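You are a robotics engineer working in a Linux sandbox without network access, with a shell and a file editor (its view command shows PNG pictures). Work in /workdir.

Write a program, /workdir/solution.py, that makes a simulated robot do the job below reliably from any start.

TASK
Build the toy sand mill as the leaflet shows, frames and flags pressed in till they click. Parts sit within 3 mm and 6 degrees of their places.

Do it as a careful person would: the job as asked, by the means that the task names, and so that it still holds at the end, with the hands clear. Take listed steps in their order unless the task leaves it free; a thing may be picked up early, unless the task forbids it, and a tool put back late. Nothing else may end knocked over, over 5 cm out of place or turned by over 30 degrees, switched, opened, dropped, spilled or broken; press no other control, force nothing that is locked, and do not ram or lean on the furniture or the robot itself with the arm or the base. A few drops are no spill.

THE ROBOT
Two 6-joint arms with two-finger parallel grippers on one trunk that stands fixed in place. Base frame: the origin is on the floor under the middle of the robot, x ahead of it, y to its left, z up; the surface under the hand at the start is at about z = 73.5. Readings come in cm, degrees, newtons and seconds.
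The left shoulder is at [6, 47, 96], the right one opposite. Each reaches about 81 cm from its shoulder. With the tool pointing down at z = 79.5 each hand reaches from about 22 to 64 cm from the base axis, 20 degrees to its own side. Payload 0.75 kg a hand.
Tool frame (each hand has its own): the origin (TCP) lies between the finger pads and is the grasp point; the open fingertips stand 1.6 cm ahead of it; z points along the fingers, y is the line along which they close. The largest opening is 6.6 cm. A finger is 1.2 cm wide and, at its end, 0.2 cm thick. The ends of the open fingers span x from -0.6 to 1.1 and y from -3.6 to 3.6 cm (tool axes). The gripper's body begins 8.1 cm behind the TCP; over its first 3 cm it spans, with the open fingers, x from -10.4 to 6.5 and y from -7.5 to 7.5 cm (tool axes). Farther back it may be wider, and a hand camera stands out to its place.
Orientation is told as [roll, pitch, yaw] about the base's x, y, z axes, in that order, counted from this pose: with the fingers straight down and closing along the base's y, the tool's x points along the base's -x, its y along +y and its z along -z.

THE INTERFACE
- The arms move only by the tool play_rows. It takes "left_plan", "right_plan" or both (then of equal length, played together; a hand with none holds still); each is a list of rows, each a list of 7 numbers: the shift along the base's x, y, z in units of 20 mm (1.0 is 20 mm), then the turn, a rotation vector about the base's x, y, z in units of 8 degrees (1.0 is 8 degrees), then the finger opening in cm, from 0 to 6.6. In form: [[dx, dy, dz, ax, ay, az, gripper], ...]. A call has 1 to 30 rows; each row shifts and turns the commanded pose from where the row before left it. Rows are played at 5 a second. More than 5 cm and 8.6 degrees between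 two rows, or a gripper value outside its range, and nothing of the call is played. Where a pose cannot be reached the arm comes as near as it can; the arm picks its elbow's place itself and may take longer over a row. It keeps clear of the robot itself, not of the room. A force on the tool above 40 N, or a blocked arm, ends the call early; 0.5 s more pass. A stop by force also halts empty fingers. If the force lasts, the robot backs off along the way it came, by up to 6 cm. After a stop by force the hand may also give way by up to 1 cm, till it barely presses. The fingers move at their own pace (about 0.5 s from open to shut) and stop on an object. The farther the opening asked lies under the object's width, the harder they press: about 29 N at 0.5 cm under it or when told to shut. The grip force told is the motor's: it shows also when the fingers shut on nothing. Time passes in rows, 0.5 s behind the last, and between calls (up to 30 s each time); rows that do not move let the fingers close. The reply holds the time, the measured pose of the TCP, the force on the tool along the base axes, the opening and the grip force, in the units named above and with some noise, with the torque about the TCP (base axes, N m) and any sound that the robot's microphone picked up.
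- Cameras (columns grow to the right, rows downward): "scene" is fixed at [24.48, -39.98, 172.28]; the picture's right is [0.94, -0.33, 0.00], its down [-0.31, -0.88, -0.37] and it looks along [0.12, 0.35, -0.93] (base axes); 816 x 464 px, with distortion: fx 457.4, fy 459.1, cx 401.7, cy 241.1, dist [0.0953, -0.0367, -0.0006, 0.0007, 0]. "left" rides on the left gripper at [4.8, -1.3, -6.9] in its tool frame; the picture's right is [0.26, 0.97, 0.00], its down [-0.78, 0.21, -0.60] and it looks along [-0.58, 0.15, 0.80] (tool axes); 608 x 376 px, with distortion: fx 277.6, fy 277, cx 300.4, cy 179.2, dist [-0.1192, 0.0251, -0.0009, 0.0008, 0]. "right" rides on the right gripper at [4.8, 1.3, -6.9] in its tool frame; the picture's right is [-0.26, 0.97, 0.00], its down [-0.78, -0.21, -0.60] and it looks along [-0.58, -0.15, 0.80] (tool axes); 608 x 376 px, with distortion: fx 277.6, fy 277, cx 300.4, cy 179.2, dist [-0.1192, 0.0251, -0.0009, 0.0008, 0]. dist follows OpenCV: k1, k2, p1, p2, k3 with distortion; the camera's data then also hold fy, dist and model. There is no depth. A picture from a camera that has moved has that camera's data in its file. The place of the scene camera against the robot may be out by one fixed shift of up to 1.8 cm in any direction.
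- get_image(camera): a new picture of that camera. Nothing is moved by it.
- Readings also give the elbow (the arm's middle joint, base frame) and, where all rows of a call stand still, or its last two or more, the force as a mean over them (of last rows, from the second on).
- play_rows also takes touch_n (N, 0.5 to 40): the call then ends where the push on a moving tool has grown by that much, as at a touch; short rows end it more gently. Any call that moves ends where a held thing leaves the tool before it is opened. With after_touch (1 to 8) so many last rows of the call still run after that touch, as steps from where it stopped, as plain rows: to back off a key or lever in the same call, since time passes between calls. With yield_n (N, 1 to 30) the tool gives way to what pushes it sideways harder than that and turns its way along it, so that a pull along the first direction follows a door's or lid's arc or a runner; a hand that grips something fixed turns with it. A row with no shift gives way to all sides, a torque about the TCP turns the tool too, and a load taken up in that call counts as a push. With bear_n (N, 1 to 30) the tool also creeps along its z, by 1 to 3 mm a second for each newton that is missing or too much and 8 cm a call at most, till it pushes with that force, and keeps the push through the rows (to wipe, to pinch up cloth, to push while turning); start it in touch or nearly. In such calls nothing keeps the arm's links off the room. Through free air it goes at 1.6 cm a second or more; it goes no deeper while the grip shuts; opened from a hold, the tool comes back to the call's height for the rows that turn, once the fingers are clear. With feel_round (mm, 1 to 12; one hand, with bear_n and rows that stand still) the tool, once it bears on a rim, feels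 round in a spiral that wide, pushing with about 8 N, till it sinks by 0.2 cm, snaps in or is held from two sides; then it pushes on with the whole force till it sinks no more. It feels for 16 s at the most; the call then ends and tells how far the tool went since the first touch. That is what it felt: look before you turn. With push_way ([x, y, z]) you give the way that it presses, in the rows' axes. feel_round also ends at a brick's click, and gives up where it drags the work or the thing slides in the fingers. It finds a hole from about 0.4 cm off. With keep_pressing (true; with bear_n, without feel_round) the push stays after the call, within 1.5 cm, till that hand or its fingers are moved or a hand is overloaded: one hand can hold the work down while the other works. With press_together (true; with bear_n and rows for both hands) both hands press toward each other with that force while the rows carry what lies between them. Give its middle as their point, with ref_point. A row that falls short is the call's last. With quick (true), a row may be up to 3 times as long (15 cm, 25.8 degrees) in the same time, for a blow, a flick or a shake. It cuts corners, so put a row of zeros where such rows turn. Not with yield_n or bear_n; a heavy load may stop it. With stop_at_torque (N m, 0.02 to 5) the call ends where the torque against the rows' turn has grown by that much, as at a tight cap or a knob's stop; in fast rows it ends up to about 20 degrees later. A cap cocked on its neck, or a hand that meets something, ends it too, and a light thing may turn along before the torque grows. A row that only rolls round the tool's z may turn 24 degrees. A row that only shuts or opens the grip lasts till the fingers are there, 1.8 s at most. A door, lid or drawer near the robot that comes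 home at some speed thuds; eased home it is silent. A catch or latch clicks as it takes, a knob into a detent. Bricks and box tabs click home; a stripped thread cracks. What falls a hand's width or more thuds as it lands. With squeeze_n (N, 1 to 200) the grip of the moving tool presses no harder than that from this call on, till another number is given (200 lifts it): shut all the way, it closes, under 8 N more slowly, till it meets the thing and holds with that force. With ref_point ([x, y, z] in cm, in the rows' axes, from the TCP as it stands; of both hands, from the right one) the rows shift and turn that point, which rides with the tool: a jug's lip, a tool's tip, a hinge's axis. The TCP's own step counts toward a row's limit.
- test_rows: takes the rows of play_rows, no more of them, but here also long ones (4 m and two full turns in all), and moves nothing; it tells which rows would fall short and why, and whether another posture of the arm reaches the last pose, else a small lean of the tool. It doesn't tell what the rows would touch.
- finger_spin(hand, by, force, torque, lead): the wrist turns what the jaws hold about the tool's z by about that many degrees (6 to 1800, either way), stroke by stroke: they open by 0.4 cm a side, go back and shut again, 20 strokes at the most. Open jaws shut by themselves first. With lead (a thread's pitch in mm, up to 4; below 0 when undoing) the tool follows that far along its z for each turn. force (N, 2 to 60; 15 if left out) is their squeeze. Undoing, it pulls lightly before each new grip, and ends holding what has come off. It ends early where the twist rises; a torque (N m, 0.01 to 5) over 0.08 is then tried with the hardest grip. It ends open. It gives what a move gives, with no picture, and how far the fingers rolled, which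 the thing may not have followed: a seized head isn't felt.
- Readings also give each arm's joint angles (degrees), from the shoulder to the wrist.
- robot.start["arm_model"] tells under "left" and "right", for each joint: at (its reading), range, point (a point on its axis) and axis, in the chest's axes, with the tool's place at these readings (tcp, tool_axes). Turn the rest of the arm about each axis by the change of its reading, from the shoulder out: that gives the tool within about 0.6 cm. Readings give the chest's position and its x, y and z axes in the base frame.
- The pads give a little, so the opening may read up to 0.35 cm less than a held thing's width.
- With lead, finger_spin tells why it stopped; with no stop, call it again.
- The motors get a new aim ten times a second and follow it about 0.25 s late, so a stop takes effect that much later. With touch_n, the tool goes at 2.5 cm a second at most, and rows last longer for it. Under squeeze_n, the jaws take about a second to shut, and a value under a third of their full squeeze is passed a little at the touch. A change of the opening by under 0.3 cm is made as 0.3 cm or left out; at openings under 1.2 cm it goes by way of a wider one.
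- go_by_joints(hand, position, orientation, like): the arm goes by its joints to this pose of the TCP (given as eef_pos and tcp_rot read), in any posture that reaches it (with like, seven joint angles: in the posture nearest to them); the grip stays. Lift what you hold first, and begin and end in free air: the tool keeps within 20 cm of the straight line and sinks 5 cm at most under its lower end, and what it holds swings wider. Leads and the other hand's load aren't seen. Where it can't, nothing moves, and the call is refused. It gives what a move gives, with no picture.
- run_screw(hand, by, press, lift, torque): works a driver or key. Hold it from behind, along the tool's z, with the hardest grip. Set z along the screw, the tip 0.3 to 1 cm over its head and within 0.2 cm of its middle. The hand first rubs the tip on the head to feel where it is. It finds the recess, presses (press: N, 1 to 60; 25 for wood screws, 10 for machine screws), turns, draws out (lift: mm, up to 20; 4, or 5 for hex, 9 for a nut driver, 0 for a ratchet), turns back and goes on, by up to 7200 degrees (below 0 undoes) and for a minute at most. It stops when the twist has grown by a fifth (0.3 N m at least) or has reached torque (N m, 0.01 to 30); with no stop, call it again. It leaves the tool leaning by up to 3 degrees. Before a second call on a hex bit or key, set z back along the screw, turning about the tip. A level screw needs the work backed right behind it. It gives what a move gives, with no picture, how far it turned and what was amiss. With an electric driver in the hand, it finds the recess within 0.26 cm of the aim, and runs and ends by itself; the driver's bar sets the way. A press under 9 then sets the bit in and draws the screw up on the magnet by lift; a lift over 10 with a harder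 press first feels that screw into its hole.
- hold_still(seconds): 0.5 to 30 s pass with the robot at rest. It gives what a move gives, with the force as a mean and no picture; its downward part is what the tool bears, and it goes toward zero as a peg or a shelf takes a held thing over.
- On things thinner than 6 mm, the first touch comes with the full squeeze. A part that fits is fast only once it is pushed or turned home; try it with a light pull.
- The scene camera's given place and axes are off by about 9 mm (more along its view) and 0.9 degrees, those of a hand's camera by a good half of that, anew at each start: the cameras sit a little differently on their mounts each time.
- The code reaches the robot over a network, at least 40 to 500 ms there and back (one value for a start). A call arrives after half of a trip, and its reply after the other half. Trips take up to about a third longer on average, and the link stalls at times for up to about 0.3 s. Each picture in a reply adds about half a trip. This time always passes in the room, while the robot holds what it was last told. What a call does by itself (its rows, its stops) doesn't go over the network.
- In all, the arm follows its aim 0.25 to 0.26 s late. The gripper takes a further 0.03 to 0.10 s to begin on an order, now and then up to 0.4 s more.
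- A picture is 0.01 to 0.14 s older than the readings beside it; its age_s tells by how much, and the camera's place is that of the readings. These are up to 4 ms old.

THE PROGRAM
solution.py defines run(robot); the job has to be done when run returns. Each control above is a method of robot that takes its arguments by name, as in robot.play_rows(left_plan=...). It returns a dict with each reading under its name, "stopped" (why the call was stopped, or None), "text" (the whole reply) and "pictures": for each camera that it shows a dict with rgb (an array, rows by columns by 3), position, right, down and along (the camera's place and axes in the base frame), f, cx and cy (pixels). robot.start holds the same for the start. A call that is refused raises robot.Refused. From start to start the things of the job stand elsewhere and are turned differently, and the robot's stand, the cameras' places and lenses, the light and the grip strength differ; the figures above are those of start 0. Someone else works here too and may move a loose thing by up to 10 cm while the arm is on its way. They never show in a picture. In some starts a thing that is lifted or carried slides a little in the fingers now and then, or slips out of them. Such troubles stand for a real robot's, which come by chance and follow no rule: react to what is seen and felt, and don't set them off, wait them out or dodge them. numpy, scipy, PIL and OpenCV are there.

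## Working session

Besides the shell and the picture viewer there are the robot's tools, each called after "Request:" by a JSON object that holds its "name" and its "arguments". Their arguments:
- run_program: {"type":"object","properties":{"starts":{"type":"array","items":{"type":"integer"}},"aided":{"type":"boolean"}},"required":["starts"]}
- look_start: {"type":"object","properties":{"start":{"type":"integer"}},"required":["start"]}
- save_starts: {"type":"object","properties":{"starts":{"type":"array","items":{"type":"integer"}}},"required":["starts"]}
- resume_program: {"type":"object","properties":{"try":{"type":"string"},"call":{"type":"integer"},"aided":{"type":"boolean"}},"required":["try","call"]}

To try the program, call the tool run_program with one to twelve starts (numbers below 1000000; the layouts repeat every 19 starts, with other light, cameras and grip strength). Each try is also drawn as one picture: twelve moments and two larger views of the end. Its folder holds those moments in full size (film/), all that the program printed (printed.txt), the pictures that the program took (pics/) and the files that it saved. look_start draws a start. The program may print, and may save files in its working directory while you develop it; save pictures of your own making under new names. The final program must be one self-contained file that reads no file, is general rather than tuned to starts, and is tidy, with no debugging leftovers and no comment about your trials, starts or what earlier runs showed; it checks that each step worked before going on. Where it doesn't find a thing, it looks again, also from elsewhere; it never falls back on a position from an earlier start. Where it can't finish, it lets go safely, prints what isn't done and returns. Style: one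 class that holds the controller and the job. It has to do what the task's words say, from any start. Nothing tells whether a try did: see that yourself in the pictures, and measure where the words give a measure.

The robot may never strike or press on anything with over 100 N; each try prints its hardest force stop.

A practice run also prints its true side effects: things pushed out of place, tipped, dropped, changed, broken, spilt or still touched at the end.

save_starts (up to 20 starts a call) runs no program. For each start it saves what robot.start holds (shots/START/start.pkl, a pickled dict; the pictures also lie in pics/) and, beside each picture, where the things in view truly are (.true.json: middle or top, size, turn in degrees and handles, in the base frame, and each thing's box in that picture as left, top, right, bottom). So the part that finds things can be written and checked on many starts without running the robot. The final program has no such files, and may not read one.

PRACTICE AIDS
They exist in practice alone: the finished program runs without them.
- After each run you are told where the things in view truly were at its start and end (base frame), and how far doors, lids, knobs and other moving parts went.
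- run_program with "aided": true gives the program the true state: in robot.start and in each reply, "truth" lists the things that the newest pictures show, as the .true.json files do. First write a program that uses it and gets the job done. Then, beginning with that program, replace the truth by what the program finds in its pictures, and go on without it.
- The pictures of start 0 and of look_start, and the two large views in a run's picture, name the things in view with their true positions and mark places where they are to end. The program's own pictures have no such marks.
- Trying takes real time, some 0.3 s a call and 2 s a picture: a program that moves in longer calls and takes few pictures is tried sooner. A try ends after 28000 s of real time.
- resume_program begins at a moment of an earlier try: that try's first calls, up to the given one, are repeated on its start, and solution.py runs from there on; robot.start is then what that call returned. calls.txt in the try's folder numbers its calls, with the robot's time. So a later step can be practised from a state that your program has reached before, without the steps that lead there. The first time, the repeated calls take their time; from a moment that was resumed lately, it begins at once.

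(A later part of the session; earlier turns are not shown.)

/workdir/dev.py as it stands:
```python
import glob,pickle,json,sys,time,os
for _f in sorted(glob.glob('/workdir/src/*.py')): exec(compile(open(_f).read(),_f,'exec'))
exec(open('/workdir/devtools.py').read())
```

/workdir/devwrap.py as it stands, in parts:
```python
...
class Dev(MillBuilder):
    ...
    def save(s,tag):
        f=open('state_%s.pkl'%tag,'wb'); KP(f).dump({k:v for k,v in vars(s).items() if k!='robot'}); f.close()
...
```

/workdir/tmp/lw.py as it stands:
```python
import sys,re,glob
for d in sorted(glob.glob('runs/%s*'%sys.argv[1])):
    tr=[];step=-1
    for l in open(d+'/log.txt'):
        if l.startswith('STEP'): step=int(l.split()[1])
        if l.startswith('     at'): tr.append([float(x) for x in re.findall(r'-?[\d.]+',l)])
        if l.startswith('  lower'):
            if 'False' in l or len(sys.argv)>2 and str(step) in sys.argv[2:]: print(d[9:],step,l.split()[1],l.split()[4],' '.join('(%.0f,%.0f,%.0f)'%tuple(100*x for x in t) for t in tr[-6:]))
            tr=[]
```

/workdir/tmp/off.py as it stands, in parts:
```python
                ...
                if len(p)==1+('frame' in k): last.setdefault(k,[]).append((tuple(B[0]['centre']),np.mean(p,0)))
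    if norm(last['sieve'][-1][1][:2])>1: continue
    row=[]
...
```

Request:
{"name": "run_program", "arguments": {"starts": [59,60,62,63,64,65,66,67,68,69,70,73], "aided": true}}

```text
start 59: the program ran to its end; ended at 1152 s after 800 calls; force stops 0; side effects: none; picture: runs/025_start59/film.png
truly, at the start (base frame, cm): blue mill basin middle [44.5, -6.4, 74.3], turned 162.0 degrees; pink catch cup middle [33.0, 9.0, 75.3], turned 155.0 degrees; large yellow wheel middle [33.0, -30.4, 78.1], turned -84.0 degrees; green mill deck middle [31.7, 23.7, 75.0], turned -93.0 degrees; small purple wheel middle [42.5, -29.4, 77.4], turned -84.0 degrees; white mill deck middle [40.7, 23.2, 75.0], turned -93.0 degrees; red mill funnel middle [53.6, -46.7, 76.0], turned -107.0 degrees; yellow mill sieve middle [40.9, -47.9, 75.3], turned -84.0 degrees; tall red frame middle [50.9, 26.8, 79.6], turned -93.0 degrees; tall red frame middle [50.2, 15.2, 79.6], turned -93.0 degrees; short orange frame middle [50.5, 21.0, 78.5], turned -93.0 degrees; short orange frame middle [49.9, 9.4, 78.5], turned -93.0 degrees; green flag middle [55.8, -22.4, 74.3], turned 36.0 degrees; green flag middle [49.8, -35.4, 74.8], turned -172.0 degrees; wheel board middle [42.9, -34.2, 76.0], turned -84.0 degrees; frame board middle [41.4, 18.6, 74.5], turned -93.0 degrees
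truly, at the end (base frame, cm): blue mill basin middle [35.3, -4.9, 74.3], turned -49.0 degrees; pink catch cup middle [35.3, -4.8, 74.8], turned 91.0 degrees; large yellow wheel middle [35.4, -5.0, 79.3], turned -49.0 degrees; green mill deck middle [35.4, -4.8, 83.7], turned -49.0 degrees; small purple wheel middle [35.4, -4.8, 87.2], turned -48.0 degrees; white mill deck middle [35.4, -4.8, 90.7], turned -49.0 degrees; red mill funnel middle [35.4, -4.8, 92.8], turned 46.0 degrees; yellow mill sieve middle [35.3, -4.8, 96.0], turned 92.0 degrees; tall red frame middle [32.5, -1.7, 79.1], turned -49.0 degrees; tall red frame middle [38.1, -8.0, 79.1], turned -49.0 degrees; short orange frame middle [38.1, -8.0, 87.2], turned -48.0 degrees; short orange frame middle [32.6, -1.7, 87.2], turned -48.0 degrees; green flag middle [33.2, -2.4, 94.7], turned -49.0 degrees; green flag middle [38.8, -8.7, 94.7], turned -49.0 degrees; wheel board middle [43.1, -34.2, 76.0], turned -84.0 degrees; frame board middle [41.4, 18.6, 74.5], turned -93.0 degrees
[800 t1152 cpu289] 0:DROP2; 6:DROP3; 7:DROP1; 9:flag is in way of fingers; 9:DROP2; 12:DROP1

start 60: the program ran to its end; ended at 1365 s after 910 calls; force stops 0; side effects: none; picture: runs/025_start60/film.png
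truly, at the start (base frame, cm): blue mill basin middle [47.7, 3.9, 74.3], turned 29.0 degrees; pink catch cup middle [31.2, 21.0, 75.3], turned -144.0 degrees; large yellow wheel middle [34.6, -17.7, 78.1], turned -90.0 degrees; green mill deck middle [33.4, 32.3, 75.0], turned -48.0 degrees; small purple wheel middle [44.1, -17.7, 77.4], turned -90.0 degrees; white mill deck middle [43.0, 33.0, 75.0], turned -90.0 degrees; red mill funnel middle [47.6, -38.1, 76.0], turned 115.0 degrees; yellow mill sieve middle [38.3, -34.6, 75.6], turned 122.0 degrees; tall red frame middle [53.0, 37.2, 79.6], turned -90.0 degrees; tall red frame middle [53.0, 25.6, 79.6], turned -90.0 degrees; short orange frame middle [53.0, 31.4, 78.5], turned -90.0 degrees; short orange frame middle [53.0, 19.8, 78.5], turned -90.0 degrees; green flag middle [54.8, -13.4, 74.7], turned -178.0 degrees; green flag middle [53.3, -29.9, 74.8], turned 108.0 degrees; frame board middle [44.0, 28.5, 74.5], turned -90.0 degrees; wheel board middle [44.0, -22.5, 76.0], turned -90.0 degrees
truly, at the end (base frame, cm): blue mill basin middle [35.3, 1.3, 74.3], turned -47.0 degrees; pink catch cup middle [35.4, 1.2, 74.8], turned 129.0 degrees; large yellow wheel middle [35.3, 1.2, 79.3], turned -48.0 degrees; green mill deck middle [35.3, 1.3, 83.7], turned -47.0 degrees; small purple wheel middle [35.4, 1.3, 87.2], turned -47.0 degrees; white mill deck middle [35.3, 1.4, 90.7], turned -47.0 degrees; red mill funnel middle [35.4, 1.4, 92.8], turned -158.0 degrees; yellow mill sieve middle [35.4, 1.4, 96.0], turned -63.0 degrees; tall red frame middle [38.1, -1.8, 79.1], turned -47.0 degrees; tall red frame middle [32.4, 4.4, 79.1], turned -47.0 degrees; short orange frame middle [38.1, -1.7, 87.2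], turned 133.0 degrees; short orange frame middle [32.4, 4.4, 87.2], turned -47.0 degrees; green flag middle [33.1, 3.8, 94.7], turned -47.0 degrees; green flag middle [38.8, -2.4, 94.7], turned -48.0 degrees; frame board middle [43.8, 28.5, 74.5], turned -90.0 degrees; wheel board middle [44.0, -22.5, 76.0], turned -90.0 degrees
[910 t1365 cpu248] 0:DROP1; 3:DROP0; 5:DROP0; 9:DROP4; 10:miss; 10:miss; 10:miss; 10:miss; 11:DROP3

start 62: the program ran to its end; ended at 675 s after 462 calls; force stops 0; side effects: none; picture: runs/025_start62/film.png
truly, at the start (base frame, cm): blue mill basin middle [39.8, -10.7, 74.3], turned -77.0 degrees; pink catch cup middle [36.4, 4.9, 75.3], turned -131.0 degrees; large yellow wheel middle [29.2, -35.7, 78.1], turned -90.0 degrees; green mill deck middle [26.3, 19.1, 75.0], turned -94.0 degrees; small purple wheel middle [38.7, -35.6, 77.4], turned -90.0 degrees; white mill deck middle [35.3, 18.5, 75.0], turned -94.0 degrees; red mill funnel middle [30.3, -47.5, 77.2], turned -90.0 degrees; yellow mill sieve middle [40.2, -53.2, 75.4], turned -133.0 degrees; tall red frame middle [45.6, 21.9, 79.6], turned -94.0 degrees; tall red frame middle [44.7, 10.3, 79.6], turned -94.0 degrees; short orange frame middle [45.1, 16.1, 78.5], turned -94.0 degrees; short orange frame middle [44.3, 4.6, 78.5], turned -94.0 degrees; green flag middle [52.6, -46.0, 74.6], turned 7.0 degrees; green flag middle [49.9, -51.1, 74.6], turned 3.0 degrees; wheel board middle [38.7, -40.4, 76.0], turned -90.0 degrees; frame board middle [35.9, 13.9, 74.5], turned -94.0 degrees
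truly, at the end (base frame, cm): blue mill basin middle [34.5, -9.5, 74.3], turned -45.0 degrees; pink catch cup middle [34.4, -9.7, 74.8], turned -101.0 degrees; large yellow wheel middle [34.5, -9.5, 79.3], turned -46.0 degrees; green mill deck middle [34.5, -9.5, 83.7], turned 134.0 degrees; small purple wheel middle [34.4, -9.5, 87.2], turned -46.0 degrees; white mill deck middle [35.3, 17.7, 75.0], turned -93.0 degrees; red mill funnel middle [30.3, -47.5, 77.2], turned -90.0 degrees; yellow mill sieve middle [40.2, -53.2, 75.4], turned -133.0 degrees; tall red frame middle [31.5, -6.5, 79.1], turned -45.0 degrees; tall red frame middle [37.4, -12.5, 79.1], turned -45.0 degrees; short orange frame middle [37.4, -12.6, 87.2], turned -46.0 degrees; short orange frame middle [31.5, -6.5, 87.2], turned -46.0 degrees; green flag middle [52.6, -46.0, 74.6], turned 7.0 degrees; green flag middle [49.9, -51.1, 74.6], turned 3.0 degrees; wheel board middle [38.7, -40.4, 76.0], turned -90.0 degrees; frame board middle [36.0, 13.9, 74.5], turned -94.0 degrees
Stopped: the white deck did not get to its place.  Not in place: white deck, flag, flag, funnel, sieve.
[462 t675 cpu181] 2:DROP2; 3:DROP3; 8:DROP3; 8:white deck NOPLAN; 8:white deck NOPLAN; 8:white deck NOPLAN; 8:white deck NOPLAN; 8:white deck NOPLAN; 8:white deck NOPLAN; 8:white deck NOPLAN; 8:white deck NOPLAN

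start 63: the program ran to its end; ended at 1614 s after 1021 calls; force stops 0; side effects: none; picture: runs/025_start63/film.png
truly, at the start (base frame, cm): blue mill basin middle [42.0, -1.7, 74.3], turned 64.0 degrees; pink catch cup middle [33.7, 14.3, 75.3], turned 150.0 degrees; large yellow wheel middle [29.6, -22.7, 78.1], turned -90.0 degrees; green mill deck middle [47.6, 40.5, 74.6], turned 88.0 degrees; small purple wheel middle [39.1, -22.7, 77.4], turned -90.0 degrees; white mill deck middle [35.9, 31.6, 75.0], turned -47.0 degrees; red mill funnel middle [31.8, -40.7, 76.0], turned 93.0 degrees; yellow mill sieve middle [42.3, -43.9, 74.8], turned -122.0 degrees; tall red frame middle [48.0, 32.2, 79.6], turned -90.0 degrees; tall red frame middle [48.0, 20.6, 79.6], turned -90.0 degrees; short orange frame middle [48.0, 26.4, 78.5], turned -90.0 degrees; short orange frame middle [48.0, 14.8, 78.5], turned -90.0 degrees; green flag middle [61.6, -30.8, 73.9], turned -88.0 degrees; green flag middle [42.9, -32.2, 74.8], turned -108.0 degrees; frame board middle [39.0, 23.5, 74.5], turned -90.0 degrees; wheel board middle [39.0, -27.5, 76.0], turned -90.0 degrees
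truly, at the end (base frame, cm): blue mill basin middle [35.1, -3.6, 74.3], turned -47.0 degrees; pink catch cup middle [35.2, -3.8, 74.8], turned -6.0 degrees; large yellow wheel middle [35.2, -3.7, 79.3], turned -48.0 degrees; green mill deck middle [35.1, -3.6, 83.7], turned -47.0 degrees; small purple wheel middle [35.2, -3.6, 87.2], turned -47.0 degrees; white mill deck middle [35.2, -3.6, 90.7], turned -47.0 degrees; red mill funnel middle [35.3, -3.6, 92.8], turned 173.0 degrees; yellow mill sieve middle [35.2, -3.6, 96.0], turned -115.0 degrees; tall red frame middle [37.9, -6.7, 79.1], turned -48.0 degrees; tall red frame middle [32.2, -0.6, 79.1], turned -47.0 degrees; short orange frame middle [38.0, -6.7, 87.2], turned -48.0 degrees; short orange frame middle [32.3, -0.5, 87.2], turned -47.0 degrees; green flag middle [33.0, -1.2, 94.7], turned -47.0 degrees; green flag middle [38.7, -7.4, 94.7], turned -48.0 degrees; wheel board middle [39.4, -27.2, 76.0], turned -90.0 degrees; frame board middle [39.0, 23.5, 74.5], turned -90.0 degrees
[1021 t1614 cpu300] 0:DROP2; 6:DROP4; 7:DROP1; 9:miss; 9:miss; 9:miss; 9:miss; 9:miss; 9:miss; 9:miss; 9:flag does not go in; 9:DROP2; 9:miss; 9:miss; 9:miss; 12:DROP1

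start 64: the program ran to its end; ended at 1336 s after 786 calls; force stops 0; side effects: none; picture: runs/025_start64/film.png
truly, at the start (base frame, cm): blue mill basin middle [45.9, -11.5, 74.3], turned 34.0 degrees; pink catch cup middle [39.8, 12.3, 75.3], turned -69.0 degrees; large yellow wheel middle [29.6, -32.7, 78.1], turned -90.0 degrees; green mill deck middle [27.7, 23.7, 75.0], turned 98.0 degrees; small purple wheel middle [39.1, -32.7, 77.4], turned -90.0 degrees; white mill deck middle [41.1, 30.4, 74.1], turned -21.0 degrees; red mill funnel middle [30.3, -48.5, 76.9], turned -26.0 degrees; yellow mill sieve middle [46.3, -50.6, 75.4], turned -17.0 degrees; tall red frame middle [48.0, 22.2, 79.6], turned -90.0 degrees; tall red frame middle [48.0, 10.6, 79.6], turned -90.0 degrees; short orange frame middle [48.0, 16.4, 78.5], turned -90.0 degrees; short orange frame middle [48.0, 4.8, 78.5], turned -90.0 degrees; green flag middle [55.7, -38.8, 73.9], turned 5.0 degrees; green flag middle [42.7, -43.2, 74.8], turned 3.0 degrees; frame board middle [39.0, 13.5, 74.5], turned -90.0 degrees; wheel board middle [39.0, -37.5, 76.0], turned -90.0 degrees
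truly, at the end (base frame, cm): blue mill basin middle [35.3, -9.9, 74.3], turned -46.0 degrees; pink catch cup middle [35.3, -9.9, 74.8], turned -150.0 degrees; large yellow wheel middle [35.4, -9.9, 79.3], turned -46.0 degrees; green mill deck middle [35.4, -9.9, 83.7], turned -47.0 degrees; small purple wheel middle [35.4, -9.9, 87.2], turned -47.0 degrees; white mill deck middle [35.4, -9.9, 90.7], turned -47.0 degrees; red mill funnel middle [35.5, -10.0, 92.8], turned 40.0 degrees; yellow mill sieve middle [35.5, -10.0, 96.0], turned 149.0 degrees; tall red frame middle [38.3, -12.9, 79.1], turned -46.0 degrees; tall red frame middle [32.4, -6.8, 79.1], turned -46.0 degrees; short orange frame middle [38.3, -12.9, 87.2], turned 133.0 degrees; short orange frame middle [32.5, -6.8, 87.2], turned -47.0 degrees; green flag middle [33.2, -7.6, 94.7], turned -48.0 degrees; green flag middle [38.9, -13.7, 94.7], turned -48.0 degrees; wheel board middle [39.0, -37.5, 76.0], turned -90.0 degrees; frame board middle [38.9, 13.5, 74.5], turned -90.0 degrees
[786 t1336 cpu209] 0:DROP4; 2:miss; 3:DROP2; 3:miss; 5:DROP0; 9:DROP1; 11:DROP3

start 65: the program ran to its end; ended at 1053 s after 751 calls; force stops 0; side effects: none; picture: runs/025_start65/film.png
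truly, at the start (base frame, cm): blue mill basin middle [52.0, -0.1, 74.3], turned 91.0 degrees; pink catch cup middle [39.0, 14.7, 75.3], turned 6.0 degrees; large yellow wheel middle [39.6, -22.7, 78.1], turned -90.0 degrees; green mill deck middle [37.9, 39.2, 74.7], turned -95.0 degrees; small purple wheel middle [49.1, -22.7, 77.4], turned -90.0 degrees; white mill deck middle [45.6, 27.5, 75.0], turned -169.0 degrees; red mill funnel middle [40.5, -34.5, 77.2], turned -90.0 degrees; yellow mill sieve middle [54.8, -43.5, 74.8], turned 1.0 degrees; tall red frame middle [57.9, 33.0, 79.6], turned -92.0 degrees; tall red frame middle [57.5, 21.5, 79.6], turned -92.0 degrees; short orange frame middle [57.7, 27.3, 78.5], turned -92.0 degrees; short orange frame middle [57.3, 15.7, 78.5], turned -92.0 degrees; green flag middle [61.9, -18.8, 74.4], turned 75.0 degrees; green flag middle [41.0, -41.7, 73.9], turned -101.0 degrees; wheel board middle [49.0, -27.5, 76.0], turned -90.0 degrees
truly, at the end (base frame, cm): blue mill basin middle [36.6, -3.8, 74.3], turned -46.0 degrees; pink catch cup middle [36.6, -3.7, 74.8], turned -24.0 degrees; large yellow wheel middle [36.7, -3.8, 79.3], turned -46.0 degrees; green mill deck middle [36.7, -3.7, 83.7], turned 134.0 degrees; small purple wheel middle [36.7, -3.7, 87.2], turned -47.0 degrees; white mill deck middle [36.7, -3.7, 90.7], turned 134.0 degrees; red mill funnel middle [36.8, -3.7, 92.8], turned -3.0 degrees; yellow mill sieve middle [36.8, -3.7, 96.0], turned 141.0 degrees; tall red frame middle [39.5, -6.8, 79.1], turned 133.0 degrees; tall red frame middle [33.7, -0.7, 79.1], turned -46.0 degrees; short orange frame middle [39.6, -6.8, 87.2], turned -46.0 degrees; short orange frame middle [33.8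, -0.7, 87.2], turned -47.0 degrees; green flag middle [34.5, -1.4, 94.7], turned -46.0 degrees; green flag middle [40.3, -7.5, 94.7], turned -46.0 degrees; wheel board middle [49.3, -27.4, 76.0], turned -90.0 degrees; frame board middle [48.7, 24.7, 74.5], turned -92.0 degrees
[751 t1053 cpu205] 1:DROP0; 7:DROP2; 10:DROP2; 12:DROP1

start 66: the program ran to its end; ended at 401 s after 227 calls; force stops 0; side effects: none; picture: runs/025_start66/film.png
truly, at the start (base frame, cm): blue mill basin middle [54.7, -6.8, 74.3], turned 151.0 degrees; pink catch cup middle [31.8, 8.0, 75.3], turned 138.0 degrees; large yellow wheel middle [34.6, -27.7, 78.1], turned -90.0 degrees; green mill deck middle [33.1, 25.5, 75.0], turned 83.0 degrees; small purple wheel middle [44.1, -27.7, 77.4], turned -90.0 degrees; white mill deck middle [47.9, 35.1, 74.6], turned -81.0 degrees; red mill funnel middle [59.4, -37.2, 75.9], turned -149.0 degrees; yellow mill sieve middle [45.0, -45.0, 75.5], turned -74.0 degrees; tall red frame middle [53.0, 27.2, 79.6], turned -90.0 degrees; tall red frame middle [53.0, 15.6, 79.6], turned -90.0 degrees; short orange frame middle [53.0, 21.4, 78.5], turned -90.0 degrees; short orange frame middle [53.0, 9.8, 78.5], turned -90.0 degrees; green flag middle [57.8, -32.3, 74.5], turned 167.0 degrees; green flag middle [37.6, -48.4, 74.2], turned -112.0 degrees; frame board middle [44.0, 18.5, 74.5], turned -90.0 degrees; wheel board middle [44.0, -32.5, 76.0], turned -90.0 degrees
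truly, at the end (base frame, cm): blue mill basin middle [35.1, -5.8, 74.3], turned -45.0 degrees; pink catch cup middle [35.1, -5.6, 74.8], turned 133.0 degrees; large yellow wheel middle [34.6, -27.7, 78.1], turned -90.0 degrees; green mill deck middle [33.1, 25.5, 75.0], turned 83.0 degrees; small purple wheel middle [44.1, -27.7, 77.4], turned -90.0 degrees; white mill deck middle [47.9, 35.1, 74.6], turned -81.0 degrees; red mill funnel middle [59.4, -37.2, 75.9], turned -149.0 degrees; yellow mill sieve middle [45.0, -45.0, 75.5], turned -74.0 degrees; tall red frame middle [38.1, -8.7, 79.1], turned -45.0 degrees; tall red frame middle [46.3, 20.6, 75.4], turned -122.0 degrees; short orange frame middle [53.1, 21.4, 78.5], turned -92.0 degrees; short orange frame middle [53.0, 9.8, 78.5], turned -90.0 degrees; green flag middle [57.8, -32.3, 74.5], turned 167.0 degrees; green flag middle [37.6, -48.4, 74.2], turned -112.0 degrees; wheel board middle [44.0, -32.5, 76.0], turned -90.0 degrees; frame board middle [44.0, 18.5, 74.5], turned -90.0 degrees
Stopped: the red frame did not get to its place.  Not in place: red frame, yellow wheel, green deck, orange frame, orange frame, purple wheel, white deck, flag, flag, funnel, sieve.
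[227 t401 cpu152] 2:DROP4; 2:red frame looks different each time; 2:red frame looks different each time; 2:red frame looks different each time; 2:red frame looks different each time; 2:red frame looks different each time; 2:red frame looks different each time; 2:red frame looks different each time; 2:red frame looks different each time

start 67: the program ran to its end; ended at 1195 s after 878 calls; force stops 0; side effects: none; picture: runs/025_start67/film.png
truly, at the start (base frame, cm): blue mill basin middle [41.3, 5.4, 74.3], turned 19.0 degrees; pink catch cup middle [39.4, 28.1, 75.3], turned -16.0 degrees; large yellow wheel middle [30.0, -17.7, 78.1], turned -90.0 degrees; green mill deck middle [31.2, 43.1, 74.6], turned 19.0 degrees; small purple wheel middle [39.5, -17.7, 77.4], turned -90.0 degrees; white mill deck middle [47.6, 45.6, 74.1], turned 171.0 degrees; red mill funnel middle [37.6, -32.5, 76.9], turned -94.0 degrees; yellow mill sieve middle [47.8, -39.0, 74.8], turned -99.0 degrees; tall red frame middle [47.2, 36.9, 79.6], turned -91.0 degrees; tall red frame middle [47.0, 25.4, 79.6], turned -91.0 degrees; short orange frame middle [47.1, 31.1, 78.5], turned -91.0 degrees; short orange frame middle [46.8, 19.6, 78.5], turned -91.0 degrees; green flag middle [54.4, -28.8, 74.4], turned 117.0 degrees; green flag middle [34.7, -26.9, 74.8], turned 37.0 degrees; frame board middle [38.0, 28.5, 74.5], turned -91.0 degrees; wheel board middle [39.5, -22.5, 76.0], turned -90.0 degrees
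truly, at the end (base frame, cm): blue mill basin middle [35.0, 1.2, 74.3], turned -44.0 degrees; pink catch cup middle [35.0, 1.2, 74.8], turned -114.0 degrees; large yellow wheel middle [35.1, 1.3, 79.3], turned -44.0 degrees; green mill deck middle [35.0, 1.2, 83.7], turned -44.0 degrees; small purple wheel middle [35.1, 1.1, 87.2], turned -45.0 degrees; white mill deck middle [35.0, 1.1, 90.7], turned 136.0 degrees; red mill funnel middle [35.0, 1.0, 92.8], turned 26.0 degrees; yellow mill sieve middle [35.0, 0.9, 96.0], turned 48.0 degrees; tall red frame middle [38.0, -1.7, 79.1], turned -44.0 degrees; tall red frame middle [32.0, 4.2, 79.1], turned -44.0 degrees; short orange frame middle [38.0, -1.7, 87.2], turned -44.0 degrees; short orange frame middle [32.0, 4.1, 87.2], turned 136.0 degrees; green flag middle [38.7, -2.5, 94.7], turned -44.0 degrees; green flag middle [32.7, 3.3, 94.7], turned -45.0 degrees; frame board middle [38.0, 28.5, 74.5], turned -91.0 degrees; wheel board middle [39.4, -22.5, 76.0], turned -90.0 degrees
[878 t1195 cpu229] 0:basin is no longer where it was; 0:DROP2; 6:DROP1; 7:DROP2; 9:DROP1; 9:miss; 9:miss; 10:miss; 12:DROP2

start 68: the program ran to its end; ended at 505 s after 334 calls; force stops 0; side effects: none; picture: runs/025_start68/film.png
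truly, at the start (base frame, cm): blue mill basin middle [54.2, 5.7, 74.3], turned -84.0 degrees; pink catch cup middle [45.5, 24.9, 75.3], turned 92.0 degrees; large yellow wheel middle [34.6, -17.7, 78.1], turned -90.0 degrees; green mill deck middle [33.5, 33.6, 75.0], turned -92.0 degrees; small purple wheel middle [44.1, -17.7, 77.4], turned -90.0 degrees; white mill deck middle [42.4, 40.8, 74.9], turned 110.0 degrees; red mill funnel middle [39.7, -31.4, 76.9], turned -95.0 degrees; yellow mill sieve middle [53.0, -38.6, 74.8], turned -74.0 degrees; tall red frame middle [52.7, 37.1, 79.6], turned -92.0 degrees; tall red frame middle [52.3, 25.5, 79.6], turned -92.0 degrees; short orange frame middle [52.5, 31.3, 78.5], turned -92.0 degrees; short orange frame middle [52.0, 19.7, 78.5], turned -92.0 degrees; green flag middle [57.6, -25.7, 74.8], turned -6.0 degrees; green flag middle [46.6, -30.6, 74.8], turned 5.0 degrees; frame board middle [43.4, 28.7, 74.5], turned -92.0 degrees; sand mill leaflet middle [73.4, 13.0, 86.8], turned -91.0 degrees
truly, at the end (base frame, cm): blue mill basin middle [35.1, 1.0, 74.3], turned -46.0 degrees; pink catch cup middle [35.1, 0.9, 74.8], turned -8.0 degrees; large yellow wheel middle [35.2, 0.9, 79.3], turned -47.0 degrees; green mill deck middle [35.1, 1.0, 83.7], turned -46.0 degrees; small purple wheel middle [44.1, -17.7, 77.4], turned -90.0 degrees; white mill deck middle [42.4, 40.8, 74.9], turned 110.0 degrees; red mill funnel middle [39.7, -31.4, 76.9], turned -95.0 degrees; yellow mill sieve middle [53.0, -38.6, 74.8], turned -74.0 degrees; tall red frame middle [38.0, -2.0, 79.1], turned -46.0 degrees; tall red frame middle [32.2, 4.1, 79.1], turned -47.0 degrees; short orange frame middle [43.6, 31.7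, 76.6], turned -90.0 degrees; short orange frame middle [52.1, 19.7, 78.5], turned -92.0 degrees; green flag middle [57.6, -25.7, 74.8], turned -6.0 degrees; green flag middle [46.6, -30.6, 74.8], turned 5.0 degrees; frame board middle [43.4, 28.7, 74.5], turned -92.0 degrees; wheel board middle [44.0, -22.5, 76.0], turned -90.0 degrees
Stopped: the orange frame did not get to its place.  Not in place: orange frame, orange frame, purple wheel, white deck, flag, flag, funnel, sieve.
[334 t505 cpu142] 0:DROP2; 3:DROP3; 5:DROP3; 5:orange frame NOPLAN; 5:orange frame NOPLAN; 5:orange frame NOPLAN; 5:orange frame NOPLAN; 5:orange frame NOPLAN; 5:orange frame NOPLAN; 5:orange frame NOPLAN; 5:orange frame NOPLAN

start 69: the program ran to its end; ended at 1204 s after 775 calls; force stops 1, the hardest at 42 N; side effects: none; picture: runs/025_start69/film.png
truly, at the start (base frame, cm): blue mill basin middle [49.5, 1.1, 74.3], turned 177.0 degrees; pink catch cup middle [35.7, 15.9, 75.3], turned -18.0 degrees; large yellow wheel middle [29.6, -22.7, 78.1], turned -90.0 degrees; green mill deck middle [27.2, 29.3, 75.0], turned -83.0 degrees; small purple wheel middle [39.1, -22.7, 77.4], turned -90.0 degrees; white mill deck middle [37.2, 28.2, 75.0], turned -89.0 degrees; red mill funnel middle [36.8, -43.3, 76.0], turned -91.0 degrees; yellow mill sieve middle [40.0, -34.5, 75.7], turned -90.0 degrees; tall red frame middle [47.1, 32.7, 79.6], turned -89.0 degrees; tall red frame middle [47.4, 21.1, 79.6], turned -89.0 degrees; short orange frame middle [47.2, 26.9, 78.5], turned -89.0 degrees; short orange frame middle [47.5, 15.3, 78.5], turned -89.0 degrees; green flag middle [55.4, -39.2, 73.9], turned 175.0 degrees; green flag middle [44.0, -38.3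, 74.6], turned -11.0 degrees; wheel board middle [39.0, -27.5, 76.0], turned -90.0 degrees; frame board middle [38.3, 23.8, 74.5], turned -89.0 degrees
truly, at the end (base frame, cm): blue mill basin middle [35.3, -4.2, 74.3], turned -46.0 degrees; pink catch cup middle [35.2, -4.2, 74.8], turned 46.0 degrees; large yellow wheel middle [35.3, -4.3, 79.3], turned -46.0 degrees; green mill deck middle [35.3, -4.2, 83.7], turned -46.0 degrees; small purple wheel middle [35.3, -4.2, 87.2], turned -46.0 degrees; white mill deck middle [35.4, -4.1, 90.7], turned -46.0 degrees; red mill funnel middle [35.4, -4.1, 92.8], turned 2.0 degrees; yellow mill sieve middle [35.5, -4.1, 96.0], turned -17.0 degrees; tall red frame middle [38.2, -7.2, 79.1], turned -46.0 degrees; tall red frame middle [32.3, -1.2, 79.1], turned -46.0 degrees; short orange frame middle [38.3, -7.2, 87.2], turned -46.0 degrees; short orange frame middle [32.4, -1.2, 87.2], turned -46.0 degrees; green flag middle [33.1, -1.8, 94.7], turned -45.0 degrees; green flag middle [39.0, -7.8, 94.7], turned -46.0 degrees; wheel board middle [39.0, -27.5, 76.0], turned -90.0 degrees; frame board middle [38.3, 23.8, 74.5], turned -89.0 degrees
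[775 t1204 cpu222] 1:DROP2; 7:DROP2; 10:right arm stopped short: stopped in r; 10:DROP3; 12:DROP3

start 70: the program ran to its end; ended at 295 s after 184 calls; force stops 0; side effects: none; picture: runs/025_start70/film.png
truly, at the start (base frame, cm): blue mill basin middle [51.9, 4.2, 74.3], turned -86.0 degrees; pink catch cup middle [30.5, 23.0, 75.3], turned 47.0 degrees; large yellow wheel middle [34.6, -17.7, 78.1], turned -90.0 degrees; green mill deck middle [32.4, 39.3, 75.0], turned -80.0 degrees; small purple wheel middle [44.1, -17.7, 77.4], turned -90.0 degrees; white mill deck middle [43.4, 29.1, 75.0], turned -17.0 degrees; red mill funnel middle [53.2, -37.5, 76.0], turned 33.0 degrees; yellow mill sieve middle [38.3, -38.8, 74.8], turned 116.0 degrees; tall red frame middle [53.0, 37.2, 79.6], turned -90.0 degrees; tall red frame middle [53.0, 25.6, 79.6], turned -90.0 degrees; short orange frame middle [53.0, 31.4, 78.5], turned -90.0 degrees; short orange frame middle [53.0, 19.8, 78.5], turned -90.0 degrees; green flag middle [58.7, -14.4, 74.5], turned 114.0 degrees; green flag middle [42.6, -28.0, 74.8], turned -41.0 degrees; wheel board middle [44.0, -22.5, 76.0], turned -90.0 degrees; frame board middle [44.0, 28.5, 74.5], turned -90.0 degrees
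truly, at the end (base frame, cm): blue mill basin middle [35.1, 1.2, 74.3], turned -46.0 degrees; pink catch cup middle [35.1, 1.3, 74.8], turned -56.0 degrees; large yellow wheel middle [34.6, -17.7, 78.1], turned -90.0 degrees; green mill deck middle [32.4, 39.3, 75.0], turned -80.0 degrees; small purple wheel middle [44.1, -17.7, 77.4], turned -90.0 degrees; white mill deck middle [43.4, 29.1, 75.0], turned -17.0 degrees; red mill funnel middle [53.2, -37.5, 76.0], turned 33.0 degrees; yellow mill sieve middle [38.3, -38.8, 74.8], turned 116.0 degrees; tall red frame middle [38.1, -1.8, 79.1], turned -46.0 degrees; tall red frame middle [58.6, 20.9, 75.1], turned 180.0 degrees; short orange frame middle [53.0, 31.4, 78.5], turned -90.0 degrees; short orange frame middle [52.9, 18.7, 78.5], turned -90.0 degrees; green flag middle [58.7, -14.4, 74.5], turned 114.0 degrees; green flag middle [42.6, -28.0, 74.8], turned -41.0 degrees; frame board middle [44.0, 28.5, 74.5], turned -90.0 degrees; wheel board middle [44.0, -22.5, 76.0], turned -90.0 degrees
Stopped: the red frame did not get to its place.  Not in place: red frame, yellow wheel, green deck, orange frame, orange frame, purple wheel, white deck, flag, flag, funnel, sieve.
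[184 t295 cpu126] 2:DROP2; 2:red frame NOPLAN; 2:red frame NOPLAN; 2:red frame NOPLAN; 2:red frame NOPLAN; 2:red frame NOPLAN; 2:red frame NOPLAN; 2:red frame NOPLAN; 2:red frame NOPLAN

start 73: the program ran to its end; ended at 1325 s after 805 calls; force stops 0; side effects: none; picture: runs/025_start73/film.png
truly, at the start (base frame, cm): blue mill basin middle [47.0, -2.7, 74.3], turned 145.0 degrees; pink catch cup middle [37.4, 14.7, 75.3], turned 145.0 degrees; large yellow wheel middle [35.5, -22.6, 78.1], turned -89.0 degrees; green mill deck middle [34.0, 38.8, 74.8], turned -68.0 degrees; small purple wheel middle [45.0, -22.4, 77.4], turned -89.0 degrees; white mill deck middle [45.2, 32.4, 75.0], turned 105.0 degrees; red mill funnel middle [37.0, -38.7, 76.9], turned -173.0 degrees; yellow mill sieve middle [50.1, -44.0, 74.8], turned -100.0 degrees; tall red frame middle [52.9, 32.9, 79.6], turned -93.0 degrees; tall red frame middle [52.3, 21.3, 79.6], turned -93.0 degrees; short orange frame middle [52.6, 27.1, 78.5], turned -93.0 degrees; short orange frame middle [52.1, 15.5, 78.5], turned -93.0 degrees; green flag middle [62.1, -38.9, 73.9], turned 176.0 degrees; green flag middle [46.4, -31.5, 74.8], turned -117.0 degrees; wheel board middle [45.1, -27.2, 76.0], turned -89.0 degrees; frame board middle [43.5, 24.7, 74.5], turned -93.0 degrees
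truly, at the end (base frame, cm): blue mill basin middle [35.1, -3.7, 74.3], turned -47.0 degrees; pink catch cup middle [35.0, -3.8, 74.8], turned 161.0 degrees; large yellow wheel middle [35.1, -3.8, 79.3], turned -47.0 degrees; green mill deck middle [35.1, -3.7, 83.7], turned 133.0 degrees; small purple wheel middle [34.9, -3.7, 87.2], turned -47.0 degrees; white mill deck middle [35.0, -3.7, 90.7], turned 133.0 degrees; red mill funnel middle [35.0, -3.7, 92.8], turned -79.0 degrees; yellow mill sieve middle [35.0, -3.8, 96.0], turned 18.0 degrees; tall red frame middle [38.0, -6.8, 79.1], turned -47.0 degrees; tall red frame middle [32.2, -0.6, 79.1], turned -47.0 degrees; short orange frame middle [32.2, -0.7, 87.2], turned -47.0 degrees; short orange frame middle [37.9, -6.8, 87.2], turned -47.0 degrees; green flag middle [32.8, -1.3, 94.7], turned -47.0 degrees; green flag middle [38.5, -7.5, 94.7], turned -48.0 degrees; wheel board middle [45.1, -27.2, 76.0], turned -89.0 degrees; frame board middle [43.5, 24.7, 74.5], turned -93.0 degrees
[805 t1325 cpu227] 0:miss; 1:DROP2; 7:DROP1; 8:left arm stopped short: stopped in row; 10:DROP1; 12:sieve is no longer where it was; 12:DROP4
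```

```bash
cd /workdir; cat runs/025_*/log.txt | grep -c 'MISHAP.*DROP'; for d in runs/025_*; do echo -n "${d:14} s$(grep -o 'snap' $d/log.txt | wc -l) p$(grep -c 'pop' $d/log.txt); "; done; echo; grep -B9 -A3 'stopped in' runs/025_start69/log.txt | head -14| tr -s ' ' | cut -c1-250; echo; grep -B4 'stopped in' runs/025_start73/log.txt | head -5 | tr -s ' ' | cut -c1-200; for s in 62 66 68 70; do echo $s; tac runs/025_start$s/log.txt | sed '/DROP/q' | tac | grep -vE 'travel|route' | head -9 | tr -s ' ' | cut -c1-170; done
```

```text
45
59 s6 p0; 60 s6 p0; 62 s4 p0; 63 s6 p0; 64 s6 p0; 65 s6 p0; 66 s1 p0; 67 s6 p0; 68 s2 p0; 69 s6 p0; 70 s1 p0; 73 s6 p0; 
 fit#102 flag s0.93 n100 [-0.06 0.08 0.15 -5.66 -2.15 -0.16] | views [0.93]
 fit#103 flag s0.86 n91 [-0.07 0.07 0.09 -4.13 -2.2 -0.34] | views [0.86]
 route not clear r [ 37.6 -52.7 78.7] yaw-179 tilt-49 roll-15
 travel [552 t859 cpu181] r [ 37.6 -52.7 78.7] yaw-179 tilt-49 roll-15 q [-30. 23. 154. 135. 48. 22.] err 0.3 0.6
 fit#104 flag s0.91 n213 [ 0.2 -0.12 -0.01 -5.06 -0.75 -0.46] | views [0.89 0.92]
 nudge [ 0.31 -0.11 0.34 -0.64 -1.78 -0.51]
 nudge [ 0.03 0.09 0.03 -0.36 -0.72 -0.1 ]
 nudge [ 0.21 0.04 0.26 -0.51 -1.51 -0.19]
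 nudge [ 0.32 0.01 0.25 -0.58 -1.59 -0.05]
 !! [558 t866 cpu181] ['stopped in row 2 (right hand): the force on the tool passed its limit at 42 N (the readings are from after the stop); the commanded pose is now the measured one']
MISHAP [559 t867 cpu181] the right arm stopped short: stopped in row 2 (right hand): the force on the tool passed its limit at 42 N (the readings are from after the stop); the commanded pose is now the measured one
 plan [559 t867 cpu187] flag [ 38.3 -50.92 74.04] right [ 39.2 -52.2 75.4] yaw1 tilt50 roll15 w 0.6 via [10. -4.2 2.1] [ 0. 0. 180.]
 route not clear r [ 33.7 -46.9 87.3] yaw-29 tilt-0 roll0
 travel [561 t881 cpu188] r [ 33.7 -46.9 87.3] yaw-29 tilt-0 roll0 q [ 0. -3. 132. -0. 51. 29.] err 0.2 0.1

 nudge [ 0.05 0.02 -0.01 -0.36 -0. 0.01]
 fit#94 white deck held s0.90 n169 [ 0.05 0. -0.01 0.1 0.02 -0.02] | views [0.9]
 picked [424 t679 cpu142] w 5.09 m0.76 [ 0.14 0.01 0.02 0.38 -0.43 -0.18]
 route not clear l [35.6 -2.1 95.5] yaw-47 tilt9 roll1
 !! [426 t686 cpu142] ['stopped in row 6 (left hand): the held thing left the tool; the commanded pose is now the measured one']
62
MISHAP [425 t580 cpu138] DROP3
 search white deck ('m0.58 d0.33', array([35.8 , 17.7 , 74.45]), 14)
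MISHAP [431 t590 cpu142] the white deck cannot be taken to its place from where it seems to lie
 search white deck ('m0.59 d0.36', array([35.66, 17.69, 74.47]), 13)
MISHAP [435 t599 cpu147] the white deck cannot be taken to its place from where it seems to lie
 search white deck ('m0.57 d0.35', array([35.71, 17.65, 74.48]), 13)
MISHAP [439 t610 cpu152] the white deck cannot be taken to its place from where it seems to lie
 search white deck ('m0.66 d0.37', array([35.88, 18.06, 74.39]), 11)
MISHAP [443 t620 cpu158] the white deck cannot be taken to its place from where it seems to lie
66
MISHAP [142 t218 cpu96] DROP4
 search red frame ('m0.91 d0.35', array([45.93, 20.88, 75.24]), 91)
 plan [149 t228 cpu99] red frame [45.93 20.88 75.24] left [43.1 22.4 76.3] yaw148 tilt-41 roll-17 w 4.4 direct
 fit#28 red frame s0.87 n130 [0.08 0.08 0.04 1.58 0.59 0.1 ] | views [0.87]
 fit#29 red frame s0.87 n131 [0.07 0.08 0.03 1.57 0.62 0.08] | views [0.87]
 plan [151 t236 cpu101] red frame [46.01 20.95 75.36] left [43.1 22.4 76.4] yaw148 tilt-39 roll-18 w 4.4 direct
 fit#30 red frame s0.89 n131 [-0. 0.02 0.05 -0.22 -0.45 0.29] | views [0.89]
 fit#31 red frame s0.90 n132 [-0. 0.02 0.05 -0.15 -0.34 0.23] | views [0.9]
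 plan [153 t238 cpu102] red frame [45.99 20.96 75.38] left [43.1 22.4 76.4] yaw148 tilt-40 roll-18 w 4.4 direct
68
MISHAP [298 t432 cpu122] DROP3
 search orange frame ('m0.88 d0.43', array([43.6 , 31.88, 76.59]), 89)
MISHAP [304 t442 cpu125] the orange frame cannot be taken to its place from where it seems to lie
 search orange frame ('m0.79 d0.47', array([43.71, 31.88, 76.52]), 90)
MISHAP [308 t450 cpu127] the orange frame cannot be taken to its place from where it seems to lie
 search orange frame ('m0.77 d0.46', array([43.68, 31.87, 76.5 ]), 90)
MISHAP [312 t458 cpu130] the orange frame cannot be taken to its place from where it seems to lie
 search orange frame ('m0.78 d0.46', array([43.67, 31.86, 76.51]), 90)
MISHAP [316 t466 cpu132] the orange frame cannot be taken to its place from where it seems to lie
70
MISHAP [148 t225 cpu100] DROP2
 search red frame ('m0.79 d0.54', array([58.12, 21.1 , 75. ]), 102)
MISHAP [154 t236 cpu103] the red frame cannot be taken to its place from where it seems to lie
 search red frame ('m0.84 d0.38', array([58.12, 21.14, 75. ]), 102)
MISHAP [158 t244 cpu107] the red frame cannot be taken to its place from where it seems to lie
 search red frame ('m0.86 d0.39', array([58.16, 21.14, 74.96]), 101)
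MISHAP [162 t252 cpu110] the red frame cannot be taken to its place from where it seems to lie
 search red frame ('m0.87 d0.36', array([58.17, 21.12, 75. ]), 101)
MISHAP [166 t259 cpu113] the red frame cannot be taken to its place from where it seems to lie
```

```bash
cd /workdir && python tmp/lw.py 025 | cut -c1-130; sed -i "s/if norm(last\['sieve'\]/if 'sieve' not in last or norm(last['sieve']/" tmp/off.py; python tmp/off.py 025 | tail -5; python - <<'E'
from PIL import Image
import glob
m=Image.new('RGB',(1216,752))
for k,s in enumerate((62,66,68,70)):
    f=sorted(glob.glob('runs/025_start%d/pics/*left*.png'%s))
    m.paste(Image.open(f[-1]).convert('RGB'),(k%2*608,k//2*376))
m.save('tmp/m.png')
E
```

```text
start60 10 [717 False (12,2,135) (1,-17,112) (20,11,169) (8,-10,92) (14,-3,92) (13,22,94)
start60 10 [730 False (11,7,133) (1,-5,97) (1,-3,96) (6,2,96) (12,8,96)
start60 10 [746 False (13,-5,122) (-11,-9,119) (-1,5,120) (6,13,118) (6,14,117) (9,20,117)
start60 10 [763 False (-8,8,118) (-9,5,129) (-1,3,140) (7,-4,112) (9,6,94) (10,6,93)
start63 9 [493 False (13,1,133) (13,6,143) (2,4,133) (4,6,110) (28,10,107) (25,11,105)
start63 9 [506 False (11,12,135) (12,10,132) (-2,2,128) (14,5,109) (20,7,103) (19,7,97)
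start63 9 [519 False (9,9,138) (10,9,135) (-0,1,130) (14,3,109) (18,5,106) (24,6,105)
start63 9 [531 False (7,-2,135) (6,-1,133) (3,-6,101) (19,-5,103) (21,-3,104)
start63 9 [544 False (8,2,134) (8,2,134) (1,-3,135) (8,5,109) (17,7,104) (21,7,102)
start63 9 [559 False (13,10,126) (-5,-7,122) (0,-2,125) (8,1,108) (17,2,104) (24,2,101)
start63 9 [574 False (9,-1,120) (9,-1,119) (-5,1,126) (9,6,106) (22,7,105) (21,8,103)
start63 9 [724 False (15,6,121) (15,5,121) (5,2,123) (9,4,90) (15,6,89) (17,8,90)
start63 9 [741 False (17,-0,137) (15,-1,123) (3,6,120) (17,7,88) (24,8,88) (25,10,87)
start63 9 [756 False (28,11,118) (20,5,122) (-1,-3,137) (12,7,94) (16,8,92) (18,12,92)
start64 2 [184 False (12,-7,130) (16,-3,119) (-22,4,120) (15,-12,91) (20,-23,92) (22,-24,91)
start64 3 [265 False (-6,2,212) (-4,5,180) (-2,3,120) (-0,5,74) (8,16,67) (10,14,57)
start67 9 [564 False (18,0,136) (18,2,135) (-13,-8,107) (21,1,99) (32,7,85) (26,7,84)
start67 9 [613 False (14,17,122) (2,2,127) (8,-5,95) (16,0,92) (18,5,92)
start67 10 [733 False (-7,-7,92) (7,11,117) (11,-0,130) (13,2,96) (17,7,96) (16,9,95)
start73 -1 [53 False (7,9,131) (11,10,129) (5,-3,74) (8,10,69) (10,11,65) (10,12,64)
orange frame  true mean [0.   0.02] rms [0.03 0.05] max 0.10 | to parent [0.02 0.02]
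purple wheel  true mean [-0.    0.03] rms [0.07 0.09] max 0.21 | to parent [0.07 0.05] | seen [0.03 0.02] [0.08 0.04] err [0.07 0.06] left [0.15 0.17]
white deck    true mean [0.   0.04] rms [0.05 0.06] max 0.14 | to parent [0.03 0.03] | seen [ 0.03 -0.01] [0.05 0.03] err [0.04 0.08] left [0.02 0.07]
funnel        true mean [0.05 0.09] rms [0.1  0.14] max 0.24 | to parent [0.08 0.1 ] | seen [0.01 0.07] [0.03 0.09] err [0.09 0.07] left [0.06 0.05]
sieve         true mean [0.08 0.05] rms [0.12 0.16] max 0.30 | to parent [0.07 0.07] | seen [0.02 0.  ] [0.06 0.07] err [0.09 0.1 ] left [0.03 0.05]
```

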